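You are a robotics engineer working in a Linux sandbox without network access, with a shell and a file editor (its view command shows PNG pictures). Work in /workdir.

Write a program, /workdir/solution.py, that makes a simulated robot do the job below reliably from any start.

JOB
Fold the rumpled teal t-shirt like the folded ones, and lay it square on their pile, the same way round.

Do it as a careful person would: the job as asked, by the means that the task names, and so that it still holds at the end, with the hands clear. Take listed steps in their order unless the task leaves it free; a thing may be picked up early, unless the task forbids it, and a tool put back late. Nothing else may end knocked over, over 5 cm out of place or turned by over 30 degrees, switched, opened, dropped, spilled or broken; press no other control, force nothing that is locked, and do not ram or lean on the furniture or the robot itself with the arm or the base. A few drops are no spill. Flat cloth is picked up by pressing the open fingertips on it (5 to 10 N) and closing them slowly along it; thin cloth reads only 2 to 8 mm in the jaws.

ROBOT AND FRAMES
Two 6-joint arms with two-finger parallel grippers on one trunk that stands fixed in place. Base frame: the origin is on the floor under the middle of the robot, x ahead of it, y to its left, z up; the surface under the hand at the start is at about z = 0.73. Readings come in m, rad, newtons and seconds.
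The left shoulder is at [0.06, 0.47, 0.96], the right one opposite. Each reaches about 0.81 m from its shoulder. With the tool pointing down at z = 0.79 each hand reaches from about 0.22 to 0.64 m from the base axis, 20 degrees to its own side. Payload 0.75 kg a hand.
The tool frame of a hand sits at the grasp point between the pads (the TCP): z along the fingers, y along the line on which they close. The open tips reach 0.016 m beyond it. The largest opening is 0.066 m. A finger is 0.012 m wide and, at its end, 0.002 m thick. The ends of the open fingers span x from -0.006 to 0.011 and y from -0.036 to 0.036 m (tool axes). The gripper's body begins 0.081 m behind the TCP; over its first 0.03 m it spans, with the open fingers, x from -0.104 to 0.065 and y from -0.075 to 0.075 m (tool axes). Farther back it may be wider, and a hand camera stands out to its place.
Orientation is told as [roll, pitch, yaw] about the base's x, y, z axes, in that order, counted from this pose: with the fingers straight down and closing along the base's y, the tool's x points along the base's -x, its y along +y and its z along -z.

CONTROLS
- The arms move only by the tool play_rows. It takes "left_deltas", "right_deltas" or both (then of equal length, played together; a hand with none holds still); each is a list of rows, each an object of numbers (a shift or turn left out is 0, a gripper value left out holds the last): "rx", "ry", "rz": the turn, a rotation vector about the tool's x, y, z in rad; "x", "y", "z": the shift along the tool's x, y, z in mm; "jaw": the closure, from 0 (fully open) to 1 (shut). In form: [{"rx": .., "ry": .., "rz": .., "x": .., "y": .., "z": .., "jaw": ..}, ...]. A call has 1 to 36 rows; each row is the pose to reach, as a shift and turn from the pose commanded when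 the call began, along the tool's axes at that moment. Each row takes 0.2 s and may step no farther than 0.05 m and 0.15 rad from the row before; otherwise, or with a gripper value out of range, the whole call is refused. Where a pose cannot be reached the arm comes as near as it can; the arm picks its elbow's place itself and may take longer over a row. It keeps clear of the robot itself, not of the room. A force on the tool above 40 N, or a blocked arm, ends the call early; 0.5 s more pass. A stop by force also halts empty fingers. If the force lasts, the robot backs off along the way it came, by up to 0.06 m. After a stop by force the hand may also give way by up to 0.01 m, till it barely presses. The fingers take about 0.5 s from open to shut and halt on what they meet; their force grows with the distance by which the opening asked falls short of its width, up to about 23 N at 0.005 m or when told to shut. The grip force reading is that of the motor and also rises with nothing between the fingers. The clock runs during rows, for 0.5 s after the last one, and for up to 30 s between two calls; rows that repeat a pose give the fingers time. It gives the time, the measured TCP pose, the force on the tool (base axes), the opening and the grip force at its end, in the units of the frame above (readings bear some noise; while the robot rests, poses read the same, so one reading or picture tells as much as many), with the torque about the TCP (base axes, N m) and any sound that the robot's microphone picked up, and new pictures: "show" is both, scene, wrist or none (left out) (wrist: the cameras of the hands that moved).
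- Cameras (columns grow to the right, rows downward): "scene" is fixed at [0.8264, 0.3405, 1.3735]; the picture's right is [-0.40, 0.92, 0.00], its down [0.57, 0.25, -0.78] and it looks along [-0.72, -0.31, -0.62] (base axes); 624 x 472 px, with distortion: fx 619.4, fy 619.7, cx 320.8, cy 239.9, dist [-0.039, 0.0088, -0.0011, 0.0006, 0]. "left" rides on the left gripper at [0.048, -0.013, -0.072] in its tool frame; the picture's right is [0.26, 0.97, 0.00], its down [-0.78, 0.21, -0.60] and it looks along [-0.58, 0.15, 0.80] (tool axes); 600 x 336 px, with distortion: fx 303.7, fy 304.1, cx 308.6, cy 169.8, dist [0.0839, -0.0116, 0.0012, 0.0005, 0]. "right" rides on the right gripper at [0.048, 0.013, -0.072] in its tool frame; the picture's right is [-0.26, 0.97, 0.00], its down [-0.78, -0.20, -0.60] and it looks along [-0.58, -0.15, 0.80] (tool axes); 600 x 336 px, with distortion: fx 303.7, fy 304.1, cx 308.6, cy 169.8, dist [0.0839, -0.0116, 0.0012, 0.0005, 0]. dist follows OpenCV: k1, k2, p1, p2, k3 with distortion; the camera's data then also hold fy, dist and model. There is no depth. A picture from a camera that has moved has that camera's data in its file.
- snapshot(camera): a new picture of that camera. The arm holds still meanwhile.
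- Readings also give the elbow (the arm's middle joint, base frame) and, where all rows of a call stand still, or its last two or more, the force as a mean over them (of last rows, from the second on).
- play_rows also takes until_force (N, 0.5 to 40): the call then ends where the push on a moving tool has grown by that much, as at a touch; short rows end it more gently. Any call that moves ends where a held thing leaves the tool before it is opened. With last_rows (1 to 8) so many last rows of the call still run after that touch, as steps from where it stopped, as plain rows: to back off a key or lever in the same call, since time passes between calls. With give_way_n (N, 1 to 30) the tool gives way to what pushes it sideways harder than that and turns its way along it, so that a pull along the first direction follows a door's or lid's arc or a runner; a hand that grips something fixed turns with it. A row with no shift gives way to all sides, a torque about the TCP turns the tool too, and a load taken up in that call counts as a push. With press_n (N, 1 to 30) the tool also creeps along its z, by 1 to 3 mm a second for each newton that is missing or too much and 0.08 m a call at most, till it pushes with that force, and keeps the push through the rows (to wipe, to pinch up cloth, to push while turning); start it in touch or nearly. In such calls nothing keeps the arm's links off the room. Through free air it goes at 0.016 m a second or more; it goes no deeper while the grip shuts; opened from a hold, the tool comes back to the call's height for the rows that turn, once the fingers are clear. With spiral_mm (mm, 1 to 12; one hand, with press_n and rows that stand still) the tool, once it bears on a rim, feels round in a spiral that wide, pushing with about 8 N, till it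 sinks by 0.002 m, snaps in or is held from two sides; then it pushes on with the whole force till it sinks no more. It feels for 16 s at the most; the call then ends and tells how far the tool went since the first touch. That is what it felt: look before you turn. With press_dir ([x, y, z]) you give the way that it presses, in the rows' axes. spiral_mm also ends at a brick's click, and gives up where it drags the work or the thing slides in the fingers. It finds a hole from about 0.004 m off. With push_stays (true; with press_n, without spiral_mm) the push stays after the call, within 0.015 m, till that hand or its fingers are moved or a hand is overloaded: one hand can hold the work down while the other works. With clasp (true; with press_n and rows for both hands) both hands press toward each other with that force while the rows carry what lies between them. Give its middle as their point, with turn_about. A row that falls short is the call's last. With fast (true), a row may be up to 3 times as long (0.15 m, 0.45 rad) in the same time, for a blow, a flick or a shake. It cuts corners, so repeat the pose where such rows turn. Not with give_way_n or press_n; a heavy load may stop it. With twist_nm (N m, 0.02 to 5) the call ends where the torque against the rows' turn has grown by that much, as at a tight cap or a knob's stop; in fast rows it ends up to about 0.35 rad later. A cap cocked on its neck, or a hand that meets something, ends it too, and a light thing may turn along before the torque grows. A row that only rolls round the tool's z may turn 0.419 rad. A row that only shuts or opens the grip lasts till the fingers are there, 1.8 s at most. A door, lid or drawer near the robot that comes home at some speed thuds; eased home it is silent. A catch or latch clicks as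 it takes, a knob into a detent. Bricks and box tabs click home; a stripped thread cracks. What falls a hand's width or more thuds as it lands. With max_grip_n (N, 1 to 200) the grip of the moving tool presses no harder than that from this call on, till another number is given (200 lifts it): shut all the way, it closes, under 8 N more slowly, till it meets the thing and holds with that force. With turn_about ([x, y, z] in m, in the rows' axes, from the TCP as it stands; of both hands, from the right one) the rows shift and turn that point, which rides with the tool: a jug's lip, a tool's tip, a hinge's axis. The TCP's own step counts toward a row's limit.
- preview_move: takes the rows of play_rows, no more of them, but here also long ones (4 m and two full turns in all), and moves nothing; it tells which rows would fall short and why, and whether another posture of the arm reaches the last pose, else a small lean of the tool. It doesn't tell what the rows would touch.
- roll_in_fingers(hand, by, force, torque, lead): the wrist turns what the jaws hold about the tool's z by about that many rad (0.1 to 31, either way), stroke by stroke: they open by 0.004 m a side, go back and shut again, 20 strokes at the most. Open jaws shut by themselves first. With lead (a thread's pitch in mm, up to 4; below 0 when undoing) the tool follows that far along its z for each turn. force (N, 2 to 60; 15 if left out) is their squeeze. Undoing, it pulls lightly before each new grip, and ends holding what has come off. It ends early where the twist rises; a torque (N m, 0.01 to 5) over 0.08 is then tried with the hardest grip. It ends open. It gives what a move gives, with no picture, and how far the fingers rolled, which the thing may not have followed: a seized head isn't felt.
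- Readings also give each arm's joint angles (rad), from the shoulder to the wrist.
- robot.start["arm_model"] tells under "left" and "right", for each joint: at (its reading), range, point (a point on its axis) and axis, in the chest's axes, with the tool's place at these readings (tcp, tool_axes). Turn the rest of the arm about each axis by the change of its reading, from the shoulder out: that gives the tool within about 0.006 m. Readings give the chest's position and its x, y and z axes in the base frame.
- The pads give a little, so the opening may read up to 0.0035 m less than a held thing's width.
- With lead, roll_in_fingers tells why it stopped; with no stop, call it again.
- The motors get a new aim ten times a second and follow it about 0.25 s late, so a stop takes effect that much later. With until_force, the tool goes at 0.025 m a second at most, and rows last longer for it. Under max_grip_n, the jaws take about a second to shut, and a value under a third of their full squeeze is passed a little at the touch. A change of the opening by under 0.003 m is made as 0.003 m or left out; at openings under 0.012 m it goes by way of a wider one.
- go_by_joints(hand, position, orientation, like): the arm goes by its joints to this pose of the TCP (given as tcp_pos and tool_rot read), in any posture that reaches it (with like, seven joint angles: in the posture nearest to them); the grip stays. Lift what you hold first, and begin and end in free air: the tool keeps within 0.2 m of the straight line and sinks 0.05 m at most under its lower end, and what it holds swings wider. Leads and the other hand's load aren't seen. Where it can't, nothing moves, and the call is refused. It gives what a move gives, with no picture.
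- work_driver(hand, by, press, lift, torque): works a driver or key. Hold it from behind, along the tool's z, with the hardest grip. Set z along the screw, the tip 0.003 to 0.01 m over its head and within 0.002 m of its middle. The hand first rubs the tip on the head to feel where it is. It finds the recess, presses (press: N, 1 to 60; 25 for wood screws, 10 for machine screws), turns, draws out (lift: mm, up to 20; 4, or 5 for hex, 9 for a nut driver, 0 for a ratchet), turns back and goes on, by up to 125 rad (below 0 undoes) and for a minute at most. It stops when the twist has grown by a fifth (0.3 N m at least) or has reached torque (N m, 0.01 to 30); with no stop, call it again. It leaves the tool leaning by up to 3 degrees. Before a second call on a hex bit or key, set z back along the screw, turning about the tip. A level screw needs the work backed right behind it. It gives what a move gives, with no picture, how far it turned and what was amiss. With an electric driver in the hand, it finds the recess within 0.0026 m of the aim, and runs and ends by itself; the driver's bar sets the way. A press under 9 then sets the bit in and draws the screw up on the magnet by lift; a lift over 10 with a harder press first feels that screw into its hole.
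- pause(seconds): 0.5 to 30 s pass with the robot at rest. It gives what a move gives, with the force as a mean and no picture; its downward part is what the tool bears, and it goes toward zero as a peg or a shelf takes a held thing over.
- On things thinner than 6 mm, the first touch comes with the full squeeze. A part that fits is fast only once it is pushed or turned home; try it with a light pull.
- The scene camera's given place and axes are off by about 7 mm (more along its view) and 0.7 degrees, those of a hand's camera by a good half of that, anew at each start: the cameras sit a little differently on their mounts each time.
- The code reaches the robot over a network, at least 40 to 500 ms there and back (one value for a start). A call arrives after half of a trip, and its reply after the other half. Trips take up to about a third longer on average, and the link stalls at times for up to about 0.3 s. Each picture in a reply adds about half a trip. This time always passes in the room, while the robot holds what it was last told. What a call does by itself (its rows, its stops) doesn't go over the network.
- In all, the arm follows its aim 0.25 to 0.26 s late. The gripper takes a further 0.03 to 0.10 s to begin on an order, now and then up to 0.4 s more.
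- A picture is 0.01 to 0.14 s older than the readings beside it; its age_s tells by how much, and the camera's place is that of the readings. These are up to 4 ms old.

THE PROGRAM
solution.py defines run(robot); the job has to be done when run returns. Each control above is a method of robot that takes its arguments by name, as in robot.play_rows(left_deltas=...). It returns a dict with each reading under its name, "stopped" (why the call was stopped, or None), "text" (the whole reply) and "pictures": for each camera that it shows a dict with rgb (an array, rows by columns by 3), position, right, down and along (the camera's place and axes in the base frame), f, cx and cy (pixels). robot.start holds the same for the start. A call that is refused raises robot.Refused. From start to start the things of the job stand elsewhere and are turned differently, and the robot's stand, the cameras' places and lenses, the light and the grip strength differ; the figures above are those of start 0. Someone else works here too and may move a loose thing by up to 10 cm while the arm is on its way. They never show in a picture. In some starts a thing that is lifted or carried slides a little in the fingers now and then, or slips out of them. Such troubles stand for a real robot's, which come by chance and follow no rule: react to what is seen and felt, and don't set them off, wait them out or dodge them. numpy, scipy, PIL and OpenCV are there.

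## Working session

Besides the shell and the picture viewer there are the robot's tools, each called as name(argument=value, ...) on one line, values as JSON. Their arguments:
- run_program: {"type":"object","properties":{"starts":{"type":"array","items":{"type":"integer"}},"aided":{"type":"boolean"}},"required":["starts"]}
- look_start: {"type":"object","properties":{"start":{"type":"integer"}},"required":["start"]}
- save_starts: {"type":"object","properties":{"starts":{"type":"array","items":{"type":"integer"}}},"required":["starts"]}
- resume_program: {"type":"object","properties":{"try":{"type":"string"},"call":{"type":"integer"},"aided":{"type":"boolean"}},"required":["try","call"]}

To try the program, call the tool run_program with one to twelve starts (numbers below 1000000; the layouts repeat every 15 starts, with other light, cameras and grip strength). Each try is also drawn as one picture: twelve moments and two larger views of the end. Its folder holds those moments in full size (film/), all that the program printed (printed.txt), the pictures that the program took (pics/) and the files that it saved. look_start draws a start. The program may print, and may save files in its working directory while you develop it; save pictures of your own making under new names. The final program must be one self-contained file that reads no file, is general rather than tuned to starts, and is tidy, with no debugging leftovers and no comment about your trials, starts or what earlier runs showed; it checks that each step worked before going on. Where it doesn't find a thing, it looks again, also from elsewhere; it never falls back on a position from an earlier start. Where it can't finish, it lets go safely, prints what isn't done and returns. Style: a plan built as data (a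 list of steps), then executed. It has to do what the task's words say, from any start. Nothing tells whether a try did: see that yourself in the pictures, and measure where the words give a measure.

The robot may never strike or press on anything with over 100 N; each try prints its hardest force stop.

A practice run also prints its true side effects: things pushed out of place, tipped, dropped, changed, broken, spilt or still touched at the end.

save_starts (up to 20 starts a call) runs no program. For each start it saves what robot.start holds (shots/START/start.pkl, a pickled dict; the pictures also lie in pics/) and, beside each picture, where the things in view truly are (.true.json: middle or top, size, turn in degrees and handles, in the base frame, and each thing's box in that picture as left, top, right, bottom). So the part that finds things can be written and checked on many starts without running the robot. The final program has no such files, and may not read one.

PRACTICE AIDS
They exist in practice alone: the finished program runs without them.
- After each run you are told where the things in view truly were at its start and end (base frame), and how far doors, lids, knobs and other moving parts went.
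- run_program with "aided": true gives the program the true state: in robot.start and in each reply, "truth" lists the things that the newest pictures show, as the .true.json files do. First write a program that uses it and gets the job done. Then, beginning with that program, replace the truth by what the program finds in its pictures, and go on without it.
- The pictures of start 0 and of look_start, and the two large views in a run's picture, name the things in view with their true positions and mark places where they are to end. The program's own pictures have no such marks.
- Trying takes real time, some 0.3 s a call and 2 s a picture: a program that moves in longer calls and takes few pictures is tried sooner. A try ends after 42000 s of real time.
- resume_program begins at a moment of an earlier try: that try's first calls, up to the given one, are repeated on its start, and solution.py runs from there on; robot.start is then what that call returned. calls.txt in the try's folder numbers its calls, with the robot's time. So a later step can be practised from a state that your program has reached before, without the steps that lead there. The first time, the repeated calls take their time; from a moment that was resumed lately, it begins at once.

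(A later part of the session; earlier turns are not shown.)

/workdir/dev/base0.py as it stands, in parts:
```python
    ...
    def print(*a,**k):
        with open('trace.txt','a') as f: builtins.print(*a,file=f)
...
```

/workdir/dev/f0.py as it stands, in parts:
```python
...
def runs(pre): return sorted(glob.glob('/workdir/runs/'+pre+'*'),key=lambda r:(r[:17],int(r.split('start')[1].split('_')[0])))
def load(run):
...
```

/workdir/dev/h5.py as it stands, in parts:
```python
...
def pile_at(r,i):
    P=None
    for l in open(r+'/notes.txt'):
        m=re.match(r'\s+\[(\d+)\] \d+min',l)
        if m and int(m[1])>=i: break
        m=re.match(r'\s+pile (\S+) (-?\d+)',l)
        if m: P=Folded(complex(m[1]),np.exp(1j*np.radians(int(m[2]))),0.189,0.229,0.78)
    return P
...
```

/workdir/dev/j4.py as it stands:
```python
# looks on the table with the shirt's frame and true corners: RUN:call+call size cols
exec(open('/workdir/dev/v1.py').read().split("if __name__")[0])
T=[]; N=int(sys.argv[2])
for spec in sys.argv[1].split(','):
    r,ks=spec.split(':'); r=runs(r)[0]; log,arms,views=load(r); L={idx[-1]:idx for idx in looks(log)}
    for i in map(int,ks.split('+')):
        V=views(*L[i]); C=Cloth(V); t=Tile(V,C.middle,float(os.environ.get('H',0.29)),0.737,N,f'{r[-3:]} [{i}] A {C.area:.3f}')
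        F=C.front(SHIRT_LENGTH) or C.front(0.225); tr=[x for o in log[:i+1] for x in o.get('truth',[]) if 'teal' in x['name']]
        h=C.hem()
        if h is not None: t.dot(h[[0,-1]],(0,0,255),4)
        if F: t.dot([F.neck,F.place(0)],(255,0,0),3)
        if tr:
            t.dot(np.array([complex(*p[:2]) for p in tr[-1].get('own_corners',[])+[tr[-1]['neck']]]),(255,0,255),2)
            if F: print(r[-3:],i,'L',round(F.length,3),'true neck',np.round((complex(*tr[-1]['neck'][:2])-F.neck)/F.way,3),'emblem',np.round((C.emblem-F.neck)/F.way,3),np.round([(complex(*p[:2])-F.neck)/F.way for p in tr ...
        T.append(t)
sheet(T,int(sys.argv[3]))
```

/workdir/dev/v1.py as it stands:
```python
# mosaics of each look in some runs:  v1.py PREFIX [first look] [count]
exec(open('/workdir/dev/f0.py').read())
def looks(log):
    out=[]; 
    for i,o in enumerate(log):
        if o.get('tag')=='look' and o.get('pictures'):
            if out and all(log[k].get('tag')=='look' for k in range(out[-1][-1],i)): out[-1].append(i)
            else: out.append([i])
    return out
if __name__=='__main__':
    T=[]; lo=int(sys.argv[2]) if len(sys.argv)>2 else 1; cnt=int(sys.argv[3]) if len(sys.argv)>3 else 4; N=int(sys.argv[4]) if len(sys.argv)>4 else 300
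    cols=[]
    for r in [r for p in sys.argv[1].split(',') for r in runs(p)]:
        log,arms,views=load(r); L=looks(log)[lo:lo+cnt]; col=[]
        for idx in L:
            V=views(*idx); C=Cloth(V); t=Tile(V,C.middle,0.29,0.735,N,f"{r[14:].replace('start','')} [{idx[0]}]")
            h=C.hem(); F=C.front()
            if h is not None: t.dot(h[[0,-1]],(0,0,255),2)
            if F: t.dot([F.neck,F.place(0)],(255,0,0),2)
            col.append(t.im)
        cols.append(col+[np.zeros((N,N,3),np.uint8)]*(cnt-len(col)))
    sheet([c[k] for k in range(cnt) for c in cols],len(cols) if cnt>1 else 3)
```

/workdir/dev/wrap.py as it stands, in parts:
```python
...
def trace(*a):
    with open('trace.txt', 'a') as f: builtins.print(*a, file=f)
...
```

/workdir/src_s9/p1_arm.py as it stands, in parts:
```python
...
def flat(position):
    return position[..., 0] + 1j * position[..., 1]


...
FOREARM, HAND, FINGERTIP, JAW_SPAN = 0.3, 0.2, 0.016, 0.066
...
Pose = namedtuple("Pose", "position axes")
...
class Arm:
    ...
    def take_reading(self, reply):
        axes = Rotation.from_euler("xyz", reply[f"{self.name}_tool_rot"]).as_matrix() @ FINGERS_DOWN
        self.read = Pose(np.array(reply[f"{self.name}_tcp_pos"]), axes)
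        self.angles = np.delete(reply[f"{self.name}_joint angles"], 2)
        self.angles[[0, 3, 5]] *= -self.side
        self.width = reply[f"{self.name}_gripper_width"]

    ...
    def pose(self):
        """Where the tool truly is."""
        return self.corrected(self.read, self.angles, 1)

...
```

```bash
cd /workdir; for s in 160 161 162 163 164; do echo == $s; sed -n '/^halve/,$p' runs/039_start$s/notes.txt | grep -v "^    pile\|slide \|^{" | cut -c1-210; done; echo == 156; head -40 runs/039_start156/notes.txt | cut -c1-200
```

```text
== 160
halve
    cost 0.6+5.1 [0.5 +0.03j 0.43+0.2j ] [90. 26.]
    grip [0.0034, 0.0055]
    held [0.0034, 0.003]
  [50] 19min A 0.076 hem half L 0.227 hw 0.157 0.170 bow 0.002 emb -0.009 over -0.001
draw_pile
  [80] 21min A 0.076 half L 0.227 hw 0.163 0.163 bow 0.002 emb -0.001 over -0.001
stack
    cost 3.9+0.4 [0.39+0.09j 0.34-0.27j] [116. 132.]
    grip [0.0065, 0.0085]
    held [0.0037, 0.0075]
  [91] 27min A 0.045 pkg 0.224x0.217 out 0.017 off (-0.005-0.001j) 0.06
      T ctr -9-7j top 0.812 neck 103-30j C -87-120j 107-110j -2+184j -117+117j b[0.421, -0.201]-143 o[0.416, -0.209]-139 loose 1.0 print -8-39j -17+23j -4-13j 7-26j -7+10j
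tuck
    cost 0.5+0.0 [0.45-0.16j 0.47-0.16j] [132. 132.]
    grip [0.004, 0.0047]
    held [0.0036, 0.0044]
  [102] 32min A 0.038 pkg 0.186x0.213 out 0.002 off (0.007-0.008j) 0.01
      T ctr -0-5j top 0.82 neck 113+1j C -81-102j 110-97j 99+88j -103+75j b[0.421, -0.201]-143 o[0.416, -0.209]-139 loose 1.0 print 5+6j -1-8j 1-7j 15-9j 13-10j
return_pile
SPOIL ((-0-0.012j), 0.012j)
    cost 7.2+0.0 [0.41-0.21j 0.41-0.21j] [168. 176.]
    grip [0.0089, 0.0044]
    held [0.0081, 0.0042]
  [114] 38min A 0.036 pkg 0.181x0.210 out 0.003 off (0.008-0.014j) 0.08
      T ctr -1-10j top 0.816 neck 99+24j C -87-110j 112-80j 94+93j -99+62j b[0.421, -0.201]-143 o[0.416, -0.209]-139 loose 1.0 print 7-12j -8-9j 6-2j 24-19j 9-25j
SQUARE
    cost 0.4+0.0 [0.44-0.18j 0.45-0.16j] [136. 127.]
    grip [0.0067, 0.0068]
    held [0.0062, 0.0051]
  [125] 45min A 0.036 pkg 0.181x0.212 out 0.006 off (-0.012+0.004j) 0.06
      T ctr -18+7j top 0.821 neck 80+37j C -105-87j 91-75j 83+86j -119+95j b[0.421, -0.202]-143 o[0.416, -0.209]-139 loose 1.0 print -16+14j -26+7j -15+13j 1+0j -10-6j
return_pile
  [163] 50min A 0.037 pkg 0.186x0.212 out 0.006 off (-0.013+0.003j) 0.05
      T ctr -19+7j top 0.82 neck 80+38j C -106-87j 91-76j 83+88j -118+96j b[0.479, -0.405]-97 o[0.477, -0.411]-94 loose 0 print -9+7j -25+7j -15+9j -0-2j -10-4j
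Done: the shirt lies folded on the pile.
== 161
halve
    cost 0.5+4.2 [0.48-0.j  0.43+0.2j] [89. 26.]
    grip [0.0, 0.0031]
  setback: a pinch came up empty
    held [0.0, 0.0031]
  [60] 21min A 0.130 hem flat L 0.417 hw 0.153 0.164 bow 0.003 emb 0.003 over -0.001
halve
    cost 0.6+4.2 [0.48-0.02j 0.43+0.2j ] [92. 26.]
    grip [0.0064, 0.0053]
    held [0.0031, 0.0031]
  [69] 26min A 0.077 hem half L 0.234 hw 0.148 0.175 bow 0.003 emb -0.004 over -0.000
draw_pile
  [107] 28min A 0.076 half L 0.233 hw 0.149 0.175 bow 0.004 emb -0.004 over 0.001
stack
    cost 5.9+0.5 [0.4 +0.1j  0.35-0.28j] [115. 136.]
    grip [0.0073, 0.0057]
    held [0.0051, 0.0055]
  [117] 34min A 0.045 pkg 0.215x0.220 out 0.016 off (-0-0.015j) 0.03
      T ctr -8-14j top 0.803 neck 106-43j C -103-119j 107-127j 86+102j -108+110j b[0.427, -0.202]-136 o[0.422, -0.207]-132 loose 1.0 print -4-46j -8-1j -2-24j 7-30j 2-6j
tuck
    cost 0.4+0.0 [0.45-0.16j 0.47-0.15j] [136. 136.]
    grip [0.0046, 0.0042]
    held [0.0044, 0.004]
  [128] 40min A 0.040 pkg 0.192x0.219 out 0.004 off (0.007-0.009j) 0.00
      T ctr -4-8j top 0.826 neck 112-11j C -99-88j 109-103j 97+88j -107+84j b[0.427, -0.202]-136 o[0.422, -0.207]-132 loose 1.0 print 5-3j 2-9j 2-10j 12-10j 12-9j
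return_pile
RESTACK
    cost 5.5+0.5 [0.36-0.27j 0.36-0.28j] [133. 136.]
    grip [0.0075, 0.0066]
    held [0.0073, 0.0059]
  [139] 48min A 0.046 pkg 0.225x0.223 out 0.017 off (0.002-0.016j) 0.09
      T ctr -6-14j top 0.809 neck 111-38j C -89-127j 115-124j 13+174j -100+114j b[0.427, -0.202]-136 o[0.421, -0.207]-132 loose 1.0 print 2-46j -11+10j 9-23j 16-42j -4-10j
tuck
    cost 0.4+0.0 [0.45-0.16j 0.47-0.14j] [136. 136.]
    grip [0.0044, 0.0048]
    held [0.0042, 0.0042]
  [150] 52min A 0.043 pkg 0.202x0.224 out 0.008 off (0.007-0.008j) 0.05
      T ctr -5-6j top 0.822 neck 115+1j C -100-101j 109-104j 96+92j -114+90j b[0.427, -0.202]-136 o[0.422, -0.207]-132 loose 1.0 print 5-4j -1+3j 10-7j 15-19j 5-9j
return_pile
  [196] 57min A 0.042 pkg 0.199x0.219 out 0.004 off (0.005-0.008j) 0.05
      T ctr -5-6j top 0.82 neck 115+2j C -100-101j 110-103j 96+94j -113+90j b[0.459, -0.307]-90 o[0.453, -0.313]-89 loose 0 print 10-6j -6+1j 5-7j 16-18j 5-10j
Done: the shirt lies folded on the pile.
== 162
halve
    cost 1.0+6.9 [0.42-0.03j 0.45+0.18j] [90.  2.]
    grip [0.0059, 0.0065]
    held [0.0032, 0.0031]
  [51] 20min A 0.077 hem half L 0.235 hw 0.168 0.163 bow 0.002 emb 0.001 over -0.002
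draw_pile
  [115] 23min A 0.076 half L 0.235 hw 0.168 0.165 bow 0.002 emb -0.001 over -0.002
stack
    cost 1.2+0.3 [0.37+0.1j  0.32-0.27j] [ 90. 128.]
    grip [0.0065, 0.0085]
    held [0.0043, 0.0072]
  [125] 30min A 0.046 pkg 0.221x0.226 out 0.011 off (-0.002-0.006j) 0.05
      T ctr -16-10j top 0.809 neck 105-30j C -109-123j 107-118j -10+178j -124+113j b[0.408, -0.201]-150 o[0.399, -0.208]-142 loose 1.0 print -5-42j -9+17j 2-16j 5-28j -6+5j
tuck
    cost 0.4+0.0 [0.43-0.17j 0.46-0.16j] [128. 128.]
    grip [0.0043, 0.0034]
    held [0.0041, 0.0034]
  [136] 36min A 0.042 pkg 0.193x0.228 out 0.005 off (0.003-0.009j) 0.03
      T ctr -15-13j top 0.827 neck 108+2j C -109-104j 107-96j 100+84j -118+73j b[0.408, -0.201]-150 o[0.399, -0.208]-142 loose 1.0 print 8+2j -1-3j 6-8j 8-16j 1-11j
return_pile
SPOIL ((0.012-0.006j), (0.012-0.006j))
    cost 0.2+0.0 [0.43-0.18j 0.43-0.16j] [130. 130.]
    grip [0.0067, 0.0036]
    held [0.0063, 0.0034]
  [147] 40min A 0.039 pkg 0.189x0.225 out 0.004 off (-0.013-0.001j) 0.08
      T ctr -30-2j top 0.826 neck 82+20j C -119-92j 88-85j 76+87j -129+91j b[0.408, -0.201]-150 o[0.398, -0.208]-142 loose 1.0 print -17+17j -22+8j -7+7j -3-11j -18-9j
SQUARE
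    cost 0.2+0.0 [0.38-0.2j  0.4 -0.21j] [97. 92.]
    grip [0.0074, 0.0067]
    held [0.007, 0.0043]
  [157] 45min A 0.037 pkg 0.188x0.212 out 0.007 off (-0.006+0.003j) 0.08
      T ctr -29-1j top 0.824 neck 83+5j C -105-95j 105-72j 65+98j -137+86j b[0.408, -0.201]-150 o[0.403, -0.213]-146 loose 1.0 print -8+19j -22+11j -7+11j 10-6j -5-6j
return_pile
  [199] 53min A 0.038 pkg 0.190x0.213 out 0.004 off (-0.004+0.004j) 0.08
      T ctr -28-3j top 0.824 neck 83+5j C -105-97j 105-73j 64+97j -135+79j b[0.369, -0.504]-94 o[0.371, -0.514]-90 loose 0 print -6+9j -20+13j -5+12j 12-5j -3-3j
Done: the shirt lies folded on the pile.
== 163
halve
    cost 0.6+3.5 [0.42+0.04j 0.41+0.22j] [90. 26.]
    grip [0.0033, 0.0073]
    held [0.0026, 0.003]
  [50] 18min A 0.075 hem half L 0.239 hw 0.160 0.171 bow 0.003 emb -0.002 over -0.002
draw_pile
  [90] 21min A 0.075 half L 0.239 hw 0.160 0.170 bow 0.003 emb -0.001 over -0.002
stack
    cost 5.7+2.2 [0.37+0.12j 0.39-0.26j] [113. 140.]
    grip [0.0063, 0.0056]
    held [0.005, 0.0053]
  [100] 29min A 0.046 pkg 0.227x0.222 out 0.010 off (0.002+0.001j) 0.01
      T ctr -4-3j top 0.809 neck 113-36j C -108-103j 113-118j 8+189j -104+123j b[0.462, -0.19]-133 o[0.454, -0.192]-129 loose 1.0 print 3-34j -4+19j -2-16j 8-18j 6+17j
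tuck
    cost 0.5+0.0 [0.48-0.14j 0.5 -0.12j] [140. 140.]
    grip [0.004, 0.0056]
    held [0.0033, 0.0053]
  [111] 35min A 0.040 pkg 0.186x0.223 out 0.004 off (0.007+0.001j) -0.02
      T ctr -2+6j top 0.815 neck 116-3j C -105-76j 115-88j 106+91j -104+97j b[0.462, -0.19]-133 o[0.453, -0.193]-129 loose 1.0 print 8+4j 4-4j 1+2j 10+6j 13-0j
return_pile
RESTACK
    cost 3.9+2.5 [0.41-0.24j 0.4 -0.27j] [139. 140.]
    grip [0.0079, 0.0073]
    held [0.0073, 0.0066]
  [122] 43min A 0.046 pkg 0.221x0.222 out 0.013 off (0.006-0.011j) -0.02
      T ctr 0-8j top 0.807 neck 119-44j C -102-114j 118-116j 18+181j -92+121j b[0.462, -0.19]-133 o[0.452, -0.196]-130 loose 1.0 print 10-43j 3+2j -0-27j 10-23j 13+6j
tuck
    cost 0.6+0.0 [0.49-0.14j 0.5 -0.12j] [140. 140.]
    grip [0.0033, 0.0046]
    held [0.003, 0.0043]
  [133] 48min A 0.042 pkg 0.197x0.220 out 0.003 off (0.004-0.005j) 0.02
      T ctr -6-1j top 0.814 neck 110-8j C -107-84j 106-97j 95+94j -108+92j b[0.462, -0.19]-133 o[0.452, -0.196]-130 loose 1.0 print 3-5j -4-1j -1-6j 11-9j 8-4j
return_pile
  [165] 52min A 0.042 pkg 0.201x0.221 out 0.002 off -0.006j 0.03
      T ctr -5-1j top 0.814 neck 111-9j C -107-84j 106-99j 95+99j -108+91j b[0.384, -0.304]-93 o[0.38, -0.314]-90 loose 0 print 1-6j -9+2j -2-6j 9-14j 2-6j
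Done: the shirt lies folded on the pile.
== 164
halve
    cost 0.8+12.0 [0.44-0.04j 0.43+0.16j] [90.  2.]
    grip [0.0045, 0.003]
    held [0.0039, 0.0029]
  [74] 22min A 0.077 half L 0.239 hw 0.172 0.152 bow 0.006 emb 0.012 over 0.001
draw_pile
  [117] 24min A 0.076 half L 0.240 hw 0.171 0.152 bow 0.006 emb 0.012 over -0.000
stack
    cost 1.2+0.3 [0.35+0.07j 0.29-0.26j] [ 92. 121.]
    grip [0.0053, 0.006]
    held [0.0039, 0.0056]
  [128] 30min A 0.048 pkg 0.228x0.225 out 0.017 off (0.008-0.003j) 0.04
      T ctr -3-13j top 0.806 neck 117-52j C -106-122j 124-114j 22+167j -103+106j b[0.386, -0.206]-151 o[0.379, -0.212]-149 loose 1.0 print 9-45j 1+21j 11-18j 16-27j 6+11j
tuck
    cost 0.4+0.0 [0.42-0.19j 0.44-0.17j] [121. 121.]
    grip [0.0058, 0.0046]
    held [0.0032, 0.0043]
  [138] 38min A 0.042 pkg 0.193x0.225 out 0.007 off (0.002-0.011j) 0.04
      T ctr -7-9j top 0.82 neck 115-9j C -109-110j 113-97j 97+88j -109+83j b[0.386, -0.206]-151 o[0.379, -0.212]-149 loose 1.0 print 3-14j -5-4j 3-8j 8-18j -0-14j
return_pile
SPOIL ((-0-0.012j), (-0-0.012j))
    cost 0.2+0.0 [0.41-0.18j 0.43-0.18j] [124. 124.]
    grip [0.0067, 0.0066]
    held [0.0065, 0.0061]
  [148] 42min A 0.043 pkg 0.198x0.233 out 0.007 off (0.005+0.003j) 0.08
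      T ctr -9+6j top 0.819 neck 111+16j C -89-107j 101-88j 85+111j -109+87j b[0.386, -0.206]-151 o[0.379, -0.212]-149 loose 1.0 print 2+9j -1+16j 14+9j 12-10j -4-2j
SQUARE
    cost 0.3+0.0 [0.38-0.21j 0.37-0.21j] [90. 83.]
    grip [0.0089, 0.0042]
    held [0.0083, 0.004]
  [158] 48min A 0.040
      T ctr -16+5j top 0.82 neck 93-15j C -93-95j 96-95j 72+111j -123+88j b[0.386, -0.206]-151 o[0.379, -0.212]-148 loose 1.0 print None
fetch
FETCH FROM PILE
TIME
== 156
    pile (0.373-0.515j) -1 b[0.386, -0.507]-92 o[0.381, -0.512]-91
  [21] 3min A 0.028
shake_out
    cost 0.2+0.1 [0.39+0.j   0.29-0.06j] [107.  90.]
    grip [0.0058, 0.0043]
    span 0.44
    held [0.005, 0.004]
  [32] 11min A 0.085 hem
lay_flat
    cost 1.1+0.1 [0.51-0.05j 0.25-0.04j] [104.  90.]
    grip [0.0022, 0.0029]
    held [0.0018, 0.0029]
  [41] 14min A 0.125 hem flat L 0.403 hw 0.220 0.128 bow 0.115 emb 0.036 over 0.011
halve
    cost 1.3+7.1 [0.41-0.08j 0.45+0.18j] [103.   2.]
    grip [0.004, 0.004]
    held [0.004, 0.0022]
  [52] 21min A 0.072 half L 0.220 hw 0.188 0.181 bow 0.015 emb -0.011 over -0.005
fetch
    cost 52.8+9.2 [0.66+0.03j 0.29-0.16j] [-153. -153.]
    grip [0.0389]
  setback: a pinch came up empty
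    held [0.0389]
  [61] 21min A 0.072 half L 0.220 hw 0.189 0.183 bow 0.016 emb -0.012 over -0.005
fetch
    cost 52.5+9.5 [0.66+0.03j 0.29-0.16j] [-153. -153.]
    grip [0.0389]
  setback: a pinch came up empty
    held [0.0389]
  [70] 22min A 0.072 half L 0.220 hw 0.188 0.183 bow 0.017 emb -0.013 over -0.005
fetch
    cost 52.2+9.2 [0.66+0.03j 0.29-0.16j] [-153. -153.]
    grip [0.0389]
  setback: a pinch came up empty
    held [0.0389]
  [79] 22min A 0.072 half L 0.220 hw 0.188 0.183 bow 0.015 emb -0.013 over -0.005
fetch
    cost 53.5+9.5 [0.66+0.03j 0.29-0.16j] [-153. -153.]
    grip [0.04]
  setback: a pinch came up empty
```

```bash
cd /workdir; cat dev/h6.py; cat dev/f0.py; sed -n '/^\[53\]/,/^\[61\]/p' runs/039_start156/trace.txt | cut -c1-420; echo; sed -n '/^\[157\]/,/^\[165\]/p' runs/039_start154/trace.txt | cut -c1-330
```

```text
# tool tips in the pile's frame during a step: RUN:first-last
exec(open("/workdir/dev/h5.py").read().split("\nif __name__")[0])
for spec in sys.argv[1].split(','):
    r,ks=spec.split(':'); r=runs(r)[0]; log,arms,views=load(r); a,b=map(int,ks.split('-')); P=pile_at(r,a+1); print(r[-12:])
    for i in range(a,b+1):
        o=log[i]; s=f"[{i}] {o['tag']:6s}"
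        for arm in arms:
            if arm.name+'_tcp_pos' not in o: continue
            arm.take_reading(o); p=arm.pose(); tip=p.position+FINGERTIP*p.axes[:,2]; g=Pose(*o['goal'][arm.name]); gt=g.position+FINGERTIP*g.axes[:,2]
            l=lambda q:(flat(q)-P.middle)/P.collar*1000; F=np.array(o[arm.name+'_ft_force']); f=flat(F)/P.collar; d=flat(p.axes[:,2])/P.collar; y=p.axes[2,1]
            s+=f" | {arm.name[0]} goal {l(gt).real:4.0f},{l(gt).imag:4.0f},{gt[2]*1000:4.0f} at {l(tip).real:4.0f},{l(tip).imag:4.0f},{tip[2]*1000:4.0f} lean {d.real:5.2f},{d.imag:5.2f} lev {y:5.2f} F {f.real:3.0f},{f.imag:3.0f},{F[2]:3.0f} w {arm.width*1000:4.1f}"
        print(s,o.get('stopped') or '')
import sys,pickle,time,glob,os
exec(''.join(open(f).read() for f in sorted(glob.glob('/workdir/src/p*.py'))))
np.set_printoptions(precision=3,suppress=True,linewidth=170)
MEAN=[np.mean([pickle.load(open(f,'rb'))[k] for f in glob.glob('/workdir/dev/err_*.pkl')],0)*(np.arange(17)<11) for k in (0,1)]
def runs(pre): return sorted(glob.glob('/workdir/runs/'+pre+'*'),key=lambda r:(r[:17],int(r.split('start')[1].split('_')[0])))
def load(run):
    log=pickle.load(open(run+'/log.pkl','rb')) if os.path.exists(run+'/log.pkl') else [pickle.load(open(f,'rb')) for f in sorted(glob.glob(run+'/log/*.pkl'))]; arms=[Arm('left',1),Arm('right',-1)]
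    f=f"/workdir/dev/err_{run.split('start')[1].split('_')[0]}.pkl"; E=pickle.load(open(f,'rb')) if os.path.exists(f) else MEAN
    for a,e in zip(arms,E): a.errors=e.copy()
    if os.path.exists(run+'/state.pkl'):
        S=pickle.load(open(run+'/state.pkl','rb'))
        for a,e,f in zip(arms,S['errors'],S['fingers']): a.errors=e; a.fingers=f
    def views(*idx):
        out=[]
        for i in idx:
            o=log[i]
            for a in arms:
                if a.name in (o.get('pictures') or {}):
                    j=i
                    while a.name+'_tcp_pos' not in log[j]: j-=1
                    a.take_reading(log[j]); v=View(a,o['pictures'][a.name]); v.r,v.g,v.b=np.moveaxis(v.rgb,-1,0); out.append(v)
        return out
    return log,arms,views
class Tile:
    def __init__(s,views,c,half,z=0.735,n=500,label=''):
        for v in views: v.r,v.g,v.b=np.moveaxis(v.rgb,-1,0)
        s.g=Grid(c-half*(1+1j),c+half*(1+1j),2*half/n); s.n=n
        s.im=np.ascontiguousarray(np.stack(mosaic(views,s.g,z,'b','g','r')[:3],-1)[:n,:n][::-1,::-1].astype(np.uint8)); s.text(label)
    def text(s,t,row=0): cv2.putText(s.im,t,(5,18+18*row),0,0.55,(255,255,255),2)
    def px(s,p): i=(p-s.g.low)/s.g.cell; return (int(round(s.n-1-i.imag)),int(round(s.n-1-i.real)))
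    def dot(s,p,col=(0,0,255),r=3):
        for q in np.atleast_1d(p): cv2.circle(s.im,s.px(q),r,col,-1)
    def line(s,P,col=(0,0,255),closed=False): cv2.polylines(s.im,[np.array([s.px(p) for p in P])],closed,col,1)
def sheet(tiles,w=3,name='a'):
    t=[getattr(x,'im',x) for x in tiles]
    while len(t)%w: t.append(t[0]*0)
    cv2.imwrite(f'/workdir/viz/{name}.png',np.vstack([np.hstack(t[i:i+w]) for i in range(0,len(t),w)]))
def teal(o):
    t=[t for t in o.get('truth',[]) if 'teal' in t['name']]; return t[0] if t else None
def box(F): return F.middle+F.collar*(np.array([1,1,-1,-1])*F.length/2+1j*np.array([1,-1,-1,1])*F.width/2)
def state(run): return pickle.load(open(run+'/state.pkl','rb'))
[53] fetch n=18 t=214.5 real=1252 l:[0.652 0.038 0.887] e=[-2.835  1.773  4.827] F=[-10.2, 8.4, 1.5] w=0.0389
[54] fetch n=4 t=216.0 real=1254 l:[0.652 0.038 0.782] e=[-0.616 -0.36  16.603] F=[3.7, -1.8, 3.6] w=0.0389 left hand out of reach, approached as far as the arm can:row 4 (row 4: joint 2 at its end (1 is at the shoulder); short by 0.01 m and 0.0 rad) left
[55] fetch n=5 t=216.9 real=1255 l:[0.651 0.038 0.748] e=[ 0.365  1.102 35.596] F=[3.9, -2.2, 4.1] w=0.0389 left hand out of reach, approached as far as the arm can:row 1 (row 1: joint 2 at its end (1 is at the shoulder); short by 0.028 m and 0.017 rad)
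[56] fetch n=5 t=217.7 real=1256 l:[0.649 0.04  0.744] e=[-1.147  1.936 33.782] F=[4.8, -3.6, 3.0] w=0.0389 left hand out of reach, approached as far as the arm can:row 1 (row 1: joint 2 at its end (1 is at the shoulder); short by 0.026 m and 0.017 rad)
[57] fetch n=5 t=218.6 real=1256 l:[0.647 0.041 0.74 ] e=[-0.833  1.751 36.392] F=[3.9, -2.3, 4.1] w=0.0389 left hand out of reach, approached as far as the arm can:row 1 (row 1: joint 2 at its end (1 is at the shoulder); short by 0.019 m and 0.0 rad)
##     grip [0.0389]
##   setback: a pinch came up empty
##     held [0.0389]
[58]  n=6 t=220.6 real=1261 l:[0.646 0.043 0.917] e=[ -4.984   4.011 -40.07 ] F=[-0.1, 0.0, -5.9] w=0.0299
[59] look n=16 t=224.6 real=1264 l:[0.48 0.14 1.15] e=[  3.214  -2.063 -21.11 ] F=[13.0, -4.9, 1.9] w=0.0641 r:[ 0.48 -0.14  1.15] e=[ 0.415 -4.376  2.55 ] F=[-10.2, -4.0, -4.1] w=0.0655 right left
[60] look n=6 t=226.6 real=1266 l:[0.4 0.3 1.2] e=[  2.967  -0.429 -11.511] F=[14.6, -4.4, 8.0] w=0.0641 r:[ 0.4 -0.3  1.2] e=[ 5.449 -1.532 -6.105] F=[14.8, 3.9, 7.7] w=0.0655 right left
[61] look n=5 t=228.4 real=1268 l:[0.28 0.29 1.2 ] e=[ 3.043  2.209 -6.378] F=[10.3, -0.1, 6.4] w=0.0641 r:[ 0.28 -0.29  1.2 ] e=[ 3.213 -4.357 -0.079] F=[9.4, 1.0, 6.7] w=0.0655 right left

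[157] tuck n=7 t=577.9 real=3546 r:[ 0.28 -0.29  1.2 ] e=[-4.037 -7.768 -0.023] F=[-6.7, -0.1, -6.9] w=0.066
[158] tuck n=19 t=582.3 real=3549 l:[ 0.311 -0.05   0.937] e=[ 0.2    5.204 -0.795] F=[-5.4, 13.4, -0.4] w=0.0452 r:[ 0.47  -0.085  0.936] e=[-0.294 -0.233  7.509] F=[-16.2, -15.2, -3.9] w=0.0462
[159] tuck n=4 t=583.7 real=3550 l:[ 0.311 -0.05   0.832] e=[ 1.312 -0.649  5.32 ] F=[2.0, -3.0, 4.4] w=0.0452 r:[ 0.47  -0.085  0.831] e=[ 2.172  4.341 12.103] F=[3.5, 3.0, 4.1] w=0.0462 right left
[160] tuck n=5 t=590.2 real=3643 l:[ 0.308 -0.044  0.79 ] e=[ 8.363 -2.324 11.93 ] F=[1.9, 1.5, 9.4] w=0.004 r:[ 0.466 -0.089  0.789] e=[ 1.149 15.809 21.827] F=[5.8, 8.2, 12.6] w=0.005
##     grip [0.004, 0.005]
[161] tuck n=11 t=593.3 real=3679 l:[ 0.278 -0.121  0.947] e=[  1.762   2.348 -22.679] F=[6.9, -16.5, -2.8] w=0.0037 r:[ 0.446 -0.159  0.95 ] e=[ -2.946   0.812 -13.83 ] F=[-1.9, -0.2, -6.4] w=0.005
[162] tuck n=6 t=595.1 real=3699 l:[ 0.299 -0.018  0.815] e=[  1.345   1.869 -14.696] F=[8.0, -14.0, -5.6] w=0.0037 r:[ 0.466 -0.058  0.817] e=[-3.277  2.196  9.242] F=[-14.7, -11.0, 2.7] w=0.005
##     held [0.0037, 0.005]
[163] tuck n=6 t=597.2 real=3713 l:[ 0.302 -0.003  0.955] e=[ -2.365   3.946 -20.643] F=[-1.1, 1.5, -7.9] w=0.0297 r:[ 0.468 -0.043  0.957] e=[ -1.294   0.207 -15.959] F=[-1.6, -1.5, -5.8] w=0.03
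[164] look n=17 t=601.2 real=3716 l:[0.28 0.29 1.2 ] e=[ 4.473  2.226 -7.363] F=[7.4, -2.3, 2.1] w=0.0297
[165] look n=11 t=604.1 real=3718 r:[ 0.23  -0.075  1.205] e=[-0.344 -1.782 -0.272] F=[3.9, 10.1, 8.4] w=0.0655 right
```

```bash
cd /workdir; cat src/p2_view.py | sed -n 1,150p; python dev/j4.py 039_start156:32+41+52 420 3
```

```text
# ---------------------------------------------------------------- pictures

def blur(image, sigma):
    return cv2.GaussianBlur(np.asarray(image, np.float32), (0, 0), sigma)


def morph(mask, operation, radius):
    disc = cv2.getStructuringElement(cv2.MORPH_ELLIPSE, (2 * radius + 1,) * 2)
    return cv2.morphologyEx(mask.astype(np.uint8), operation, disc) > 0


def outline_of(mask):
    """The pixels round the largest patch of a mask, or None."""
    contours = cv2.findContours(mask.astype(np.uint8), cv2.RETR_EXTERNAL, cv2.CHAIN_APPROX_NONE)[0]
    return max(contours, key=cv2.contourArea) if contours else None


def filled(contour, shape):
    mask = np.zeros(shape, np.uint8)
    return mask > 0 if contour is None else cv2.drawContours(mask, [contour], 0, 1, -1) > 0


class Grid:
    """A regular grid over a horizontal plane: rows run along x, columns along y."""

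    def __init__(self, low, high, cell):
        self.low, self.cell = low, cell
        self.points = np.arange(low.real, high.real, cell)[:, None] + 1j * np.arange(low.imag, high.imag, cell)
        self.shape = self.points.shape

    def place_of(self, contour):
        return self.low + self.cell * (contour[:, 0, 1] + 1j * contour[:, 0, 0])

    def sample(self, image, points):
        """The image's values at these points, interpolated."""
        index = (np.asarray(points) - self.low) / self.cell
        row, column = np.clip(index.real, 0, self.shape[0] - 1.001), np.clip(index.imag, 0, self.shape[1] - 1.001)
        i, j, u, v = row.astype(int), column.astype(int), row % 1, column % 1
        return ((1 - u) * ((1 - v) * image[i, j] + v * image[i, j + 1])
                + u * ((1 - v) * image[i + 1, j] + v * image[i + 1, j + 1]))

    def depth(self, mask):
        """How far each cell lies inside the mask; negative outside."""
        inner, outer = (cv2.distanceTransform(part.astype(np.uint8), cv2.DIST_L2, 5) for part in (mask, ~mask))
        return self.cell * np.where(mask, inner - 0.5, 0.5 - outer)


class View:
    """A hand camera's picture, the kinds of surface in it, and the camera's true place."""

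    def __init__(self, arm, picture):
        self.arm, self.rgb = arm, picture["rgb"]
        self.lens = np.array([[picture["f"], 0, picture["cx"]], [0, picture["fy"], picture["cy"]], [0, 0, 1]])
        self.distortion = np.asarray(picture["dist"], float)
        self.read = Pose(np.asarray(picture["position"], float),
                         np.stack([picture["right"], picture["down"], picture["along"]], 1))
        self.mount = Pose(arm.read.axes.T @ (self.read.position - arm.read.position), arm.read.axes.T @ self.read.axes)
        self.slope = arm.error_slope(arm.angles, self.read.position)
        self.twist = self.slope @ arm.errors
        red, green, blue = np.moveaxis(blur(self.rgb, 0.8) + 4, -1, 0)
        redness, blueness = np.log(red / green), np.log(blue / green)
        self.blueness = blueness
        self.shade = np.log(self.rgb.sum(-1, dtype=np.float32) + 10)
        self.teal = (redness < -0.22) & (blueness < 0.3 * -redness) & (green > 45)
        self.light = (red + green + blue) / np.percentile(red + green + blue, 85)
        self.hidden = morph(morph(~self.teal & (self.light < 0.42), cv2.MORPH_OPEN, 3), cv2.MORPH_DILATE, 4)
        if arm.fingers is not None and arm.width > JAW_SPAN - 0.004:
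            self.hidden |= arm.fingers
        self.wood = (blueness < -0.24) & (blueness > -0.8) & (np.abs(redness + 0.6 * blueness) < 0.13)
        self.yellow = (blueness < -0.15) & (redness > -0.22) & (redness < 0.02 - 0.15 * blueness)
        self.orange = (redness > 0.33) & (redness > -1.3 * blueness) & (blueness < -0.05)

    def camera(self):
        return Pose(self.read.position + self.twist[:3], turn(self.twist[3:]) @ self.read.axes)

    def pixels_of(self, ray):
        x, y = (ray[..., k] / np.maximum(ray[..., 2], 1e-3) for k in (0, 1))
        k1, k2, p1, p2, k3 = self.distortion
        r = np.minimum(x * x + y * y, 2.5)
        gain = 1 + r * (k1 + r * (k2 + r * k3))
        bent = np.stack([x * gain + 2 * p1 * x * y + p2 * (r + 2 * x * x),
                         y * gain + 2 * p2 * x * y + p1 * (r + 2 * y * y)], -1)
        return np.where((r < 2.5)[..., None], bent * self.lens.diagonal()[:2] + self.lens[:2, 2], -9).astype(np.float32)

    def chart(self, grid, z, *images):
        """Where the plane at this height is in sight, then each image as it lies on that plane."""
        pixels = self.pixels_of(self.rays_to(grid.points, z))
        layers = [cv2.remap(np.asarray(image, np.float32), pixels, None, cv2.INTER_LINEAR)
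                  for image in (~self.hidden, *images)]
        return [layers[0] > 0.99] + layers[1:]

    def footprint(self, points):
        """The length of table that one pixel covers at these points."""
        origin = self.camera().position
        height = origin[2] - TABLE_Z
        return (np.abs(points - flat(origin)) ** 2 + height ** 2) / (height * self.lens[0, 0])

    def drift(self, points):
        """How these charted points of the table move as the camera shifts and turns."""
        ray = at(points, TABLE_Z) - self.camera().position
        moves = [axis + 0 * ray for axis in np.eye(3)] + [np.cross(axis, ray) for axis in np.eye(3)]
        return np.stack([move[:, :2] - ray[:, :2] * move[:, 2:] / ray[:, 2:] for move in moves], -1)

    def rays_to(self, points, z=TABLE_Z):
        origin, axes = self.camera()
        return (at(points, z) - origin) @ axes

    def points_of(self, rays):
        origin, axes = self.camera()
        rays = rays @ axes.T
        return flat(origin + rays * (TABLE_Z - origin[2]) / rays[:, 2:])


def mask_fingers(arm, views):
    """The open fingers are what is dark in nearly every picture of a hand's camera."""
    own = [view for view in views if view.arm is arm]
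    dark = np.percentile([view.light for view in own], 70, axis=0) < 0.6
    arm.fingers = morph(morph(dark, cv2.MORPH_OPEN, 3), cv2.MORPH_DILATE, 4)
    for view in own:
        view.hidden |= arm.fingers


# ---------------------------------------------------------------- calibration

GRAIN_GRID = Grid(0.14 - 0.6j, 0.955 + 0.455j, 0.002)
PATCH = 24

# Patches of the table in one view: their numbers, the rays to them, and how sharply each is fixed.
Ties = namedtuple("Ties", "view patches rays weights")


def grain(view):
    """The table's fine texture, charted and of even contrast, and where it is known."""
    bare = morph(morph(view.wood, cv2.MORPH_CLOSE, 2), cv2.MORPH_ERODE, 5)
    seen, shade, bare = view.chart(GRAIN_GRID, TABLE_Z, view.shade, bare)
    known = (seen & (bare > 0.99) & (view.footprint(GRAIN_GRID.points) < 0.005)).astype(np.float32)

    def mean(image, sigma):
        return blur(image * known, sigma) / (blur(known, sigma) + 1e-3)

    detail = mean(shade, 0.8) - mean(shade, 4)
    return np.clip(detail / np.sqrt(mean(detail ** 2, 8) + 1e-6), -2, 2) * known, known


def search_grain(view, pattern, covered):
    """Shift and turn a view on the table to where its grain best fits the pattern."""
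    texture, known = grain(view)
    middle = np.argwhere(known).mean(0)
156 41 L 0.403 true neck (-0.003+0.024j) emblem (-0.135+0.036j) [-0.342+0.243j -0.399-0.028j -0.159-0.142j -0.061+0.241j]
156 52 L 0.219 true neck (-0.051-0.068j) emblem (-0.149-0.009j) [-0.085+0.19j  -0.051-0.038j -0.264-0.187j -0.035+0.179j]
```

View /workdir/viz/a.png

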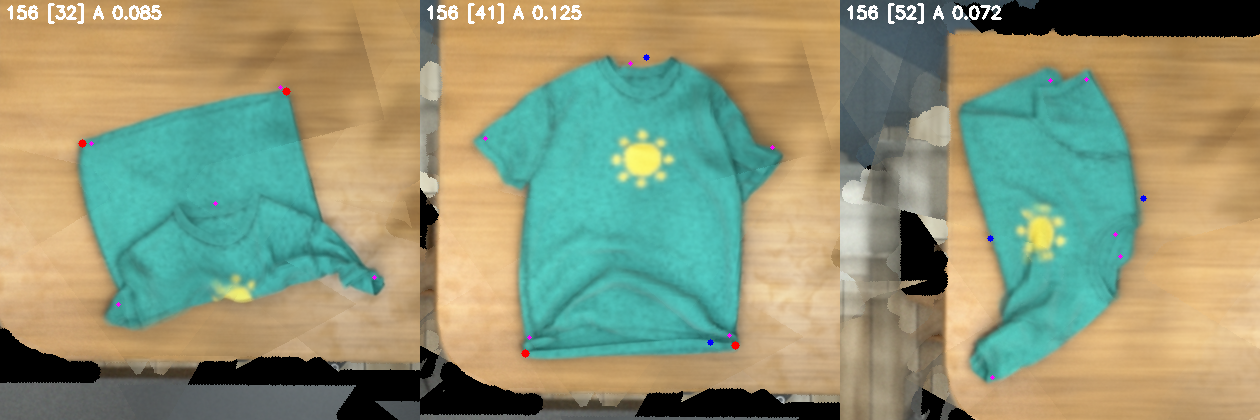

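```bash
cd /workdir; cat dev/h5.py; cat > dev/k1.py <<'E'
# pinch and release errors of the on-pile moves, in the pile's frame
exec(open("/workdir/dev/h5.py").read().split("\nif __name__")[0])
import re
for r in [r for p in sys.argv[1].split(',') for r in runs(p)]:
    log,arms,views=load(r); L=open(r+'/trace.txt').read().split('\n'); last=0; out=[]
    for l in L:
        m=re.match(r'\[(\d+)\]',l)
        if m: last=int(m[1])
        elif re.match(r'##\s+(grip|held)',l) and log[last]['tag'] in ('stack','tuck'):
            o=log[last]; P=pile_at(r,last); T=[]
            for arm in arms:
                if arm.name+'_tcp_pos' not in o: continue
                arm.take_reading(o); p=arm.pose(); tip=p.position+FINGERTIP*p.axes[:,2]; g=Pose(*o['goal'][arm.name]); gt=g.position+FINGERTIP*g.axes[:,2]
                loc=lambda q:(flat(q)-P.middle)/P.collar*1000
                T.append((-loc(gt).real,f"{arm.name[0]} {loc(gt):9.0f} e {loc(tip)-loc(gt):7.0f} z {tip[2]*1000-780:3.0f}"))
            if not(o['tag']=='stack' and 'grip' in l): print(r[-3:],f"{o['tag']:5s}",l[7:11],' | '.join(t for _,t in sorted(T)))
        elif 'T ctr' in l: print('         ',re.search(r' C (.*?) b\[',l)[1])
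E
python dev/k1.py 039 | grep -v "^156" | head -150
```

```text
# looks on the pile, collar up, from the notes' pile pose: RUN:call+call size cols [raw]
exec(open('/workdir/dev/v1.py').read().split("if __name__")[0])
import re
def pile_at(r,i):
    P=None
    for l in open(r+'/notes.txt'):
        m=re.match(r'\s+\[(\d+)\] \d+min',l)
        if m and int(m[1])>=i: break
        m=re.match(r'\s+pile (\S+) (-?\d+)',l)
        if m: P=Folded(complex(m[1]),np.exp(1j*np.radians(int(m[2]))),0.189,0.229,0.78)
    return P
def upright(V,P,z,N,label,half=0.18):
    t=Tile(V,P.middle,half*1.45,z,int(N*1.45),''); t.line(box(P),(0,0,255),True); n=t.n
    M=cv2.getRotationMatrix2D((n/2,n/2),-np.degrees(np.angle(P.collar)),1); M[:,2]-=(n-N)/2
    im=cv2.warpAffine(t.im,M,(N,N)); cv2.putText(im,label,(5,18),0,0.55,(255,255,255),2); return im
if __name__=='__main__':
  T=[]; N=int(sys.argv[2]); W=int(sys.argv[3])
  for spec in sys.argv[1].split(','):
    r,ks=spec.split(':'); r=runs(r)[0]; log,arms,views=load(r); L={idx[-1]:idx for idx in looks(log)}
    for i in map(int,ks.split('+')):
        V=views(*L.get(i,range(i-2,i+1)))[-3:]; T.append(upright(V,pile_at(r,i),0.795,N,f'{r[-3:]} [{i}]'))
        if len(sys.argv)>4:
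            for v in V[-3:]: T.append(cv2.resize(np.ascontiguousarray(v.rgb[:,132:468,::-1]),(N,N),interpolation=cv2.INTER_CUBIC))
  sheet(T,W)
151 stack held r    82-98j e   -4+3j z  18 | l  -84-100j e   -1+4j z  13
          -103-112j 104-112j -11+183j -126+105j
151 tuck  grip r    55+48j e    2+6j z   3 | l   -96+54j e    8-1j z   7
151 tuck  held r    76+77j e   -1-2j z  17 | l   -80+76j e    3-2j z  22
          -82-110j 113-91j 95+92j -103+81j
151 stack held r    88-98j e   -4+2j z  10 | l  -74-100j e    1+6j z  17
          -84-112j 113-119j 33+179j -99+127j
151 tuck  grip r    62+48j e    1+5j z   2 | l   -94+54j e    7-4j z   6
151 tuck  held r    58+77j e   -2-3j z  18 | l  -103+75j e    1-3j z  23
          -88-105j 100-99j 99+100j -124+80j
          -66-115j 118-97j 105+103j -112+74j
153 stack held r   82-100j e   -4+3j z  28 | l   -88-99j e   -2+1j z  22
          -103-125j 110-121j 4+188j -117+118j
153 tuck  grip r    77+46j e   -0+4j z   1 | l   -94+53j e    6-0j z   6
153 tuck  held r    81+76j e   -1-2j z  20 | l   -93+78j e   -2-3j z  21
          -99-119j 102-102j 94+91j -129+75j
153 stack held r    68-95j e   -0+1j z   5 | l  -91-105j e   -4+0j z -12
          -94-122j 104-118j 97+77j -126+61j
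153 tuck  grip r    74+48j e    0+5j z   2 | l   -92+55j e    5-5j z   5
153 tuck  held r    69+77j e   -2-4j z  19 | l  -100+78j e   -3-1j z  20
          -103-118j 90-101j 90+93j -138+68j
          -104-142j 101-125j 93+50j -128+27j
          -102-137j 95-118j 83+61j -130+43j
          -102-137j 98-114j 77+65j -131+43j
154 stack held r   88-101j e  -5+10j z  10 | l  -86-101j e   -3+4j z  15
          -90-107j 119-105j 36+195j -79+126j
154 tuck  grip r    74+51j e  -1+10j z   5 | l   -87+61j e    7+1j z   3
154 tuck  held r    70+79j e   -5-1j z  17 | l  -100+79j e   -2+1j z   6
          -102-70j 117-59j 97+99j -115+88j
          -78-84j 122-70j 100+86j -114+65j
          -104-63j 101-87j 79+84j -113+92j
154 stack held r   88-101j e   -6+4j z  11 | l  -73-101j e   -1+3j z  17
          -90-117j 120-120j 43+163j -75+118j
154 tuck  grip r    69+47j e  -3+12j z   3 | l   -86+56j e    7-1j z   2
154 tuck  held r    63+79j e   -5-3j z  18 | l  -101+79j e   -0+3j z   1
          -100-56j 119-51j 96+117j -111+132j
          -99-55j 119-54j 97+120j -101+132j
155 stack held r   85-102j e   -1+7j z  22 | l  -89-101j e   -0+4j z  18
          -100-122j 113-115j 8+185j -111+115j
155 tuck  grip r    73+49j e   0+10j z   3 | l   -93+56j e    7+6j z   6
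155 tuck  held r    83+78j e   -4-5j z  15 | l   -86+80j e   -1-2j z  18
          -101-92j 110-87j 99+92j -117+72j
155 stack held r   88-102j e   -5-2j z  20 | l  -68-101j e    0+2j z  19
          -93-116j 110-133j 86+110j -84+122j
155 tuck  grip r    80+43j e    0+8j z   3 | l   -83+50j e    8+2j z   7
155 tuck  held r    83+78j e    0-1j z  14 | l   -83+80j e    2-4j z  15
          -100-94j 106-111j 112+92j -104+76j
          -100-95j 106-112j 114+90j -102+76j
157 stack held l    72+99j e    1-4j z  20 | r   -85+98j e    4-4j z  22
          -96-124j 9-194j 108+106j -101+102j
157 tuck  grip l    83-49j e   -7-2j z   9 | r   -83-47j e    2-4j z   3
157 tuck  held l    81-75j e    1+2j z  15 | r   -87-76j e    4+7j z   6
          -102-80j 102-86j 98+91j -100+83j
158 stack held r   84-101j e   -7+3j z  12 | l  -84-101j e   -0+3j z  26
          -99-112j 104-115j 25+141j -116+110j
158 tuck  grip r    49+49j e    2+6j z   2 | l   -95+56j e    7-0j z   5
158 tuck  held r    64+79j e   -2-5j z  17 | l   -86+79j e    0-4j z  22
          -89-103j 103-101j 89+94j -114+80j
158 stack held r   88-101j e   -5+1j z  10 | l  -64-101j e   -0+7j z  18
          -95-110j 121-108j 38+165j -98+124j
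158 tuck  grip r    74+50j e    3+6j z   2 | l   -84+57j e    6+5j z   5
158 tuck  held r    72+79j e   -1-6j z  18 | l   -91+79j e   -1-3j z  23
          -97-84j 112-86j 95+99j -118+82j
          -96-84j 113-87j 96+99j -117+82j
160 stack held r    81-99j e   -3+3j z  23 | l   -83-98j e   -1+2j z  21
          -87-120j 107-110j -2+184j -117+117j
160 tuck  grip r    62+47j e    3+8j z   4 | l   -93+56j e    8+2j z   7
160 tuck  held r    80+76j e   -2-6j z  15 | l   -79+77j e    1-3j z  23
          -81-102j 110-97j 99+88j -103+75j
          -87-110j 112-80j 94+93j -99+62j
          -105-87j 91-75j 83+86j -119+95j
          -106-87j 91-76j 83+88j -118+96j
161 stack held r   81-101j e   -2+1j z  20 | l  -84-101j e   -1+4j z  17
          -103-119j 107-127j 86+102j -108+110j
161 tuck  grip r    60+46j e    2+5j z   2 | l   -95+54j e    7+0j z   7
161 tuck  held r    74+78j e   -3-5j z   5 | l   -85+78j e    1-2j z  22
          -99-88j 109-103j 97+88j -107+84j
161 stack held r   87-101j e   -6+1j z  12 | l  -70-101j e    1+4j z  18
          -89-127j 115-124j 13+174j -100+114j
161 tuck  grip r    66+46j e    2+4j z   2 | l   -95+53j e    8-1j z   7
161 tuck  held r    74+78j e   -2-5j z   4 | l   -91+78j e    2-2j z  23
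          -100-101j 109-104j 96+92j -114+90j
          -100-101j 110-103j 96+94j -113+90j
162 stack held r    83-99j e   -4+2j z  26 | l   -86-99j e   -3+2j z  25
          -109-123j 107-118j -10+178j -124+113j
162 tuck  grip r    67+48j e   -0+5j z   2 | l   -94+54j e    7-2j z   6
162 tuck  held r    81+76j e   -4-2j z  22 | l   -84+76j e    0-3j z  25
          -109-104j 107-96j 100+84j -118+73j
          -119-92j 88-85j 76+87j -129+91j
          -105-95j 105-72j 65+98j -137+86j
          -105-97j 105-73j 64+97j -135+79j
163 stack held r   82-102j e   -4+4j z  12 | l  -88-101j e   1+10j z  19
          -108-103j 113-118j 8+189j -104+123j
163 tuck  grip r    69+50j e    1+5j z   4 | l   -93+59j e    9+4j z   6
163 tuck  held r    77+78j e   -1-4j z  15 | l   -91+80j e    3-3j z  20
          -105-76j 115-88j 106+91j -104+97j
163 stack held r   87-102j e   -6+1j z  10 | l  -79-101j e    2+9j z  18
          -102-114j 118-116j 18+181j -92+121j
163 tuck  grip r    75+50j e    2+3j z   4 | l   -88+58j e    6-2j z   6
163 tuck  held r    76+78j e   -4-7j z  18 | l   -92+80j e    0-0j z  24
          -107-84j 106-97j 95+94j -108+92j
          -107-84j 106-99j 95+99j -108+91j
164 stack held r   86-100j e   -2+3j z  26 | l  -88-100j e   -2+3j z  22
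          -106-122j 124-114j 22+167j -103+106j
164 tuck  grip r    79+47j e   -1+4j z   3 | l   -84+53j e    7-1j z   6
164 tuck  held r    79+78j e   -2-4j z  20 | l   -87+78j e   -1-3j z  21
          -109-110j 113-97j 97+88j -109+83j
          -89-107j 101-88j 85+111j -109+87j
          -93-95j 96-95j 72+111j -123+88j
```

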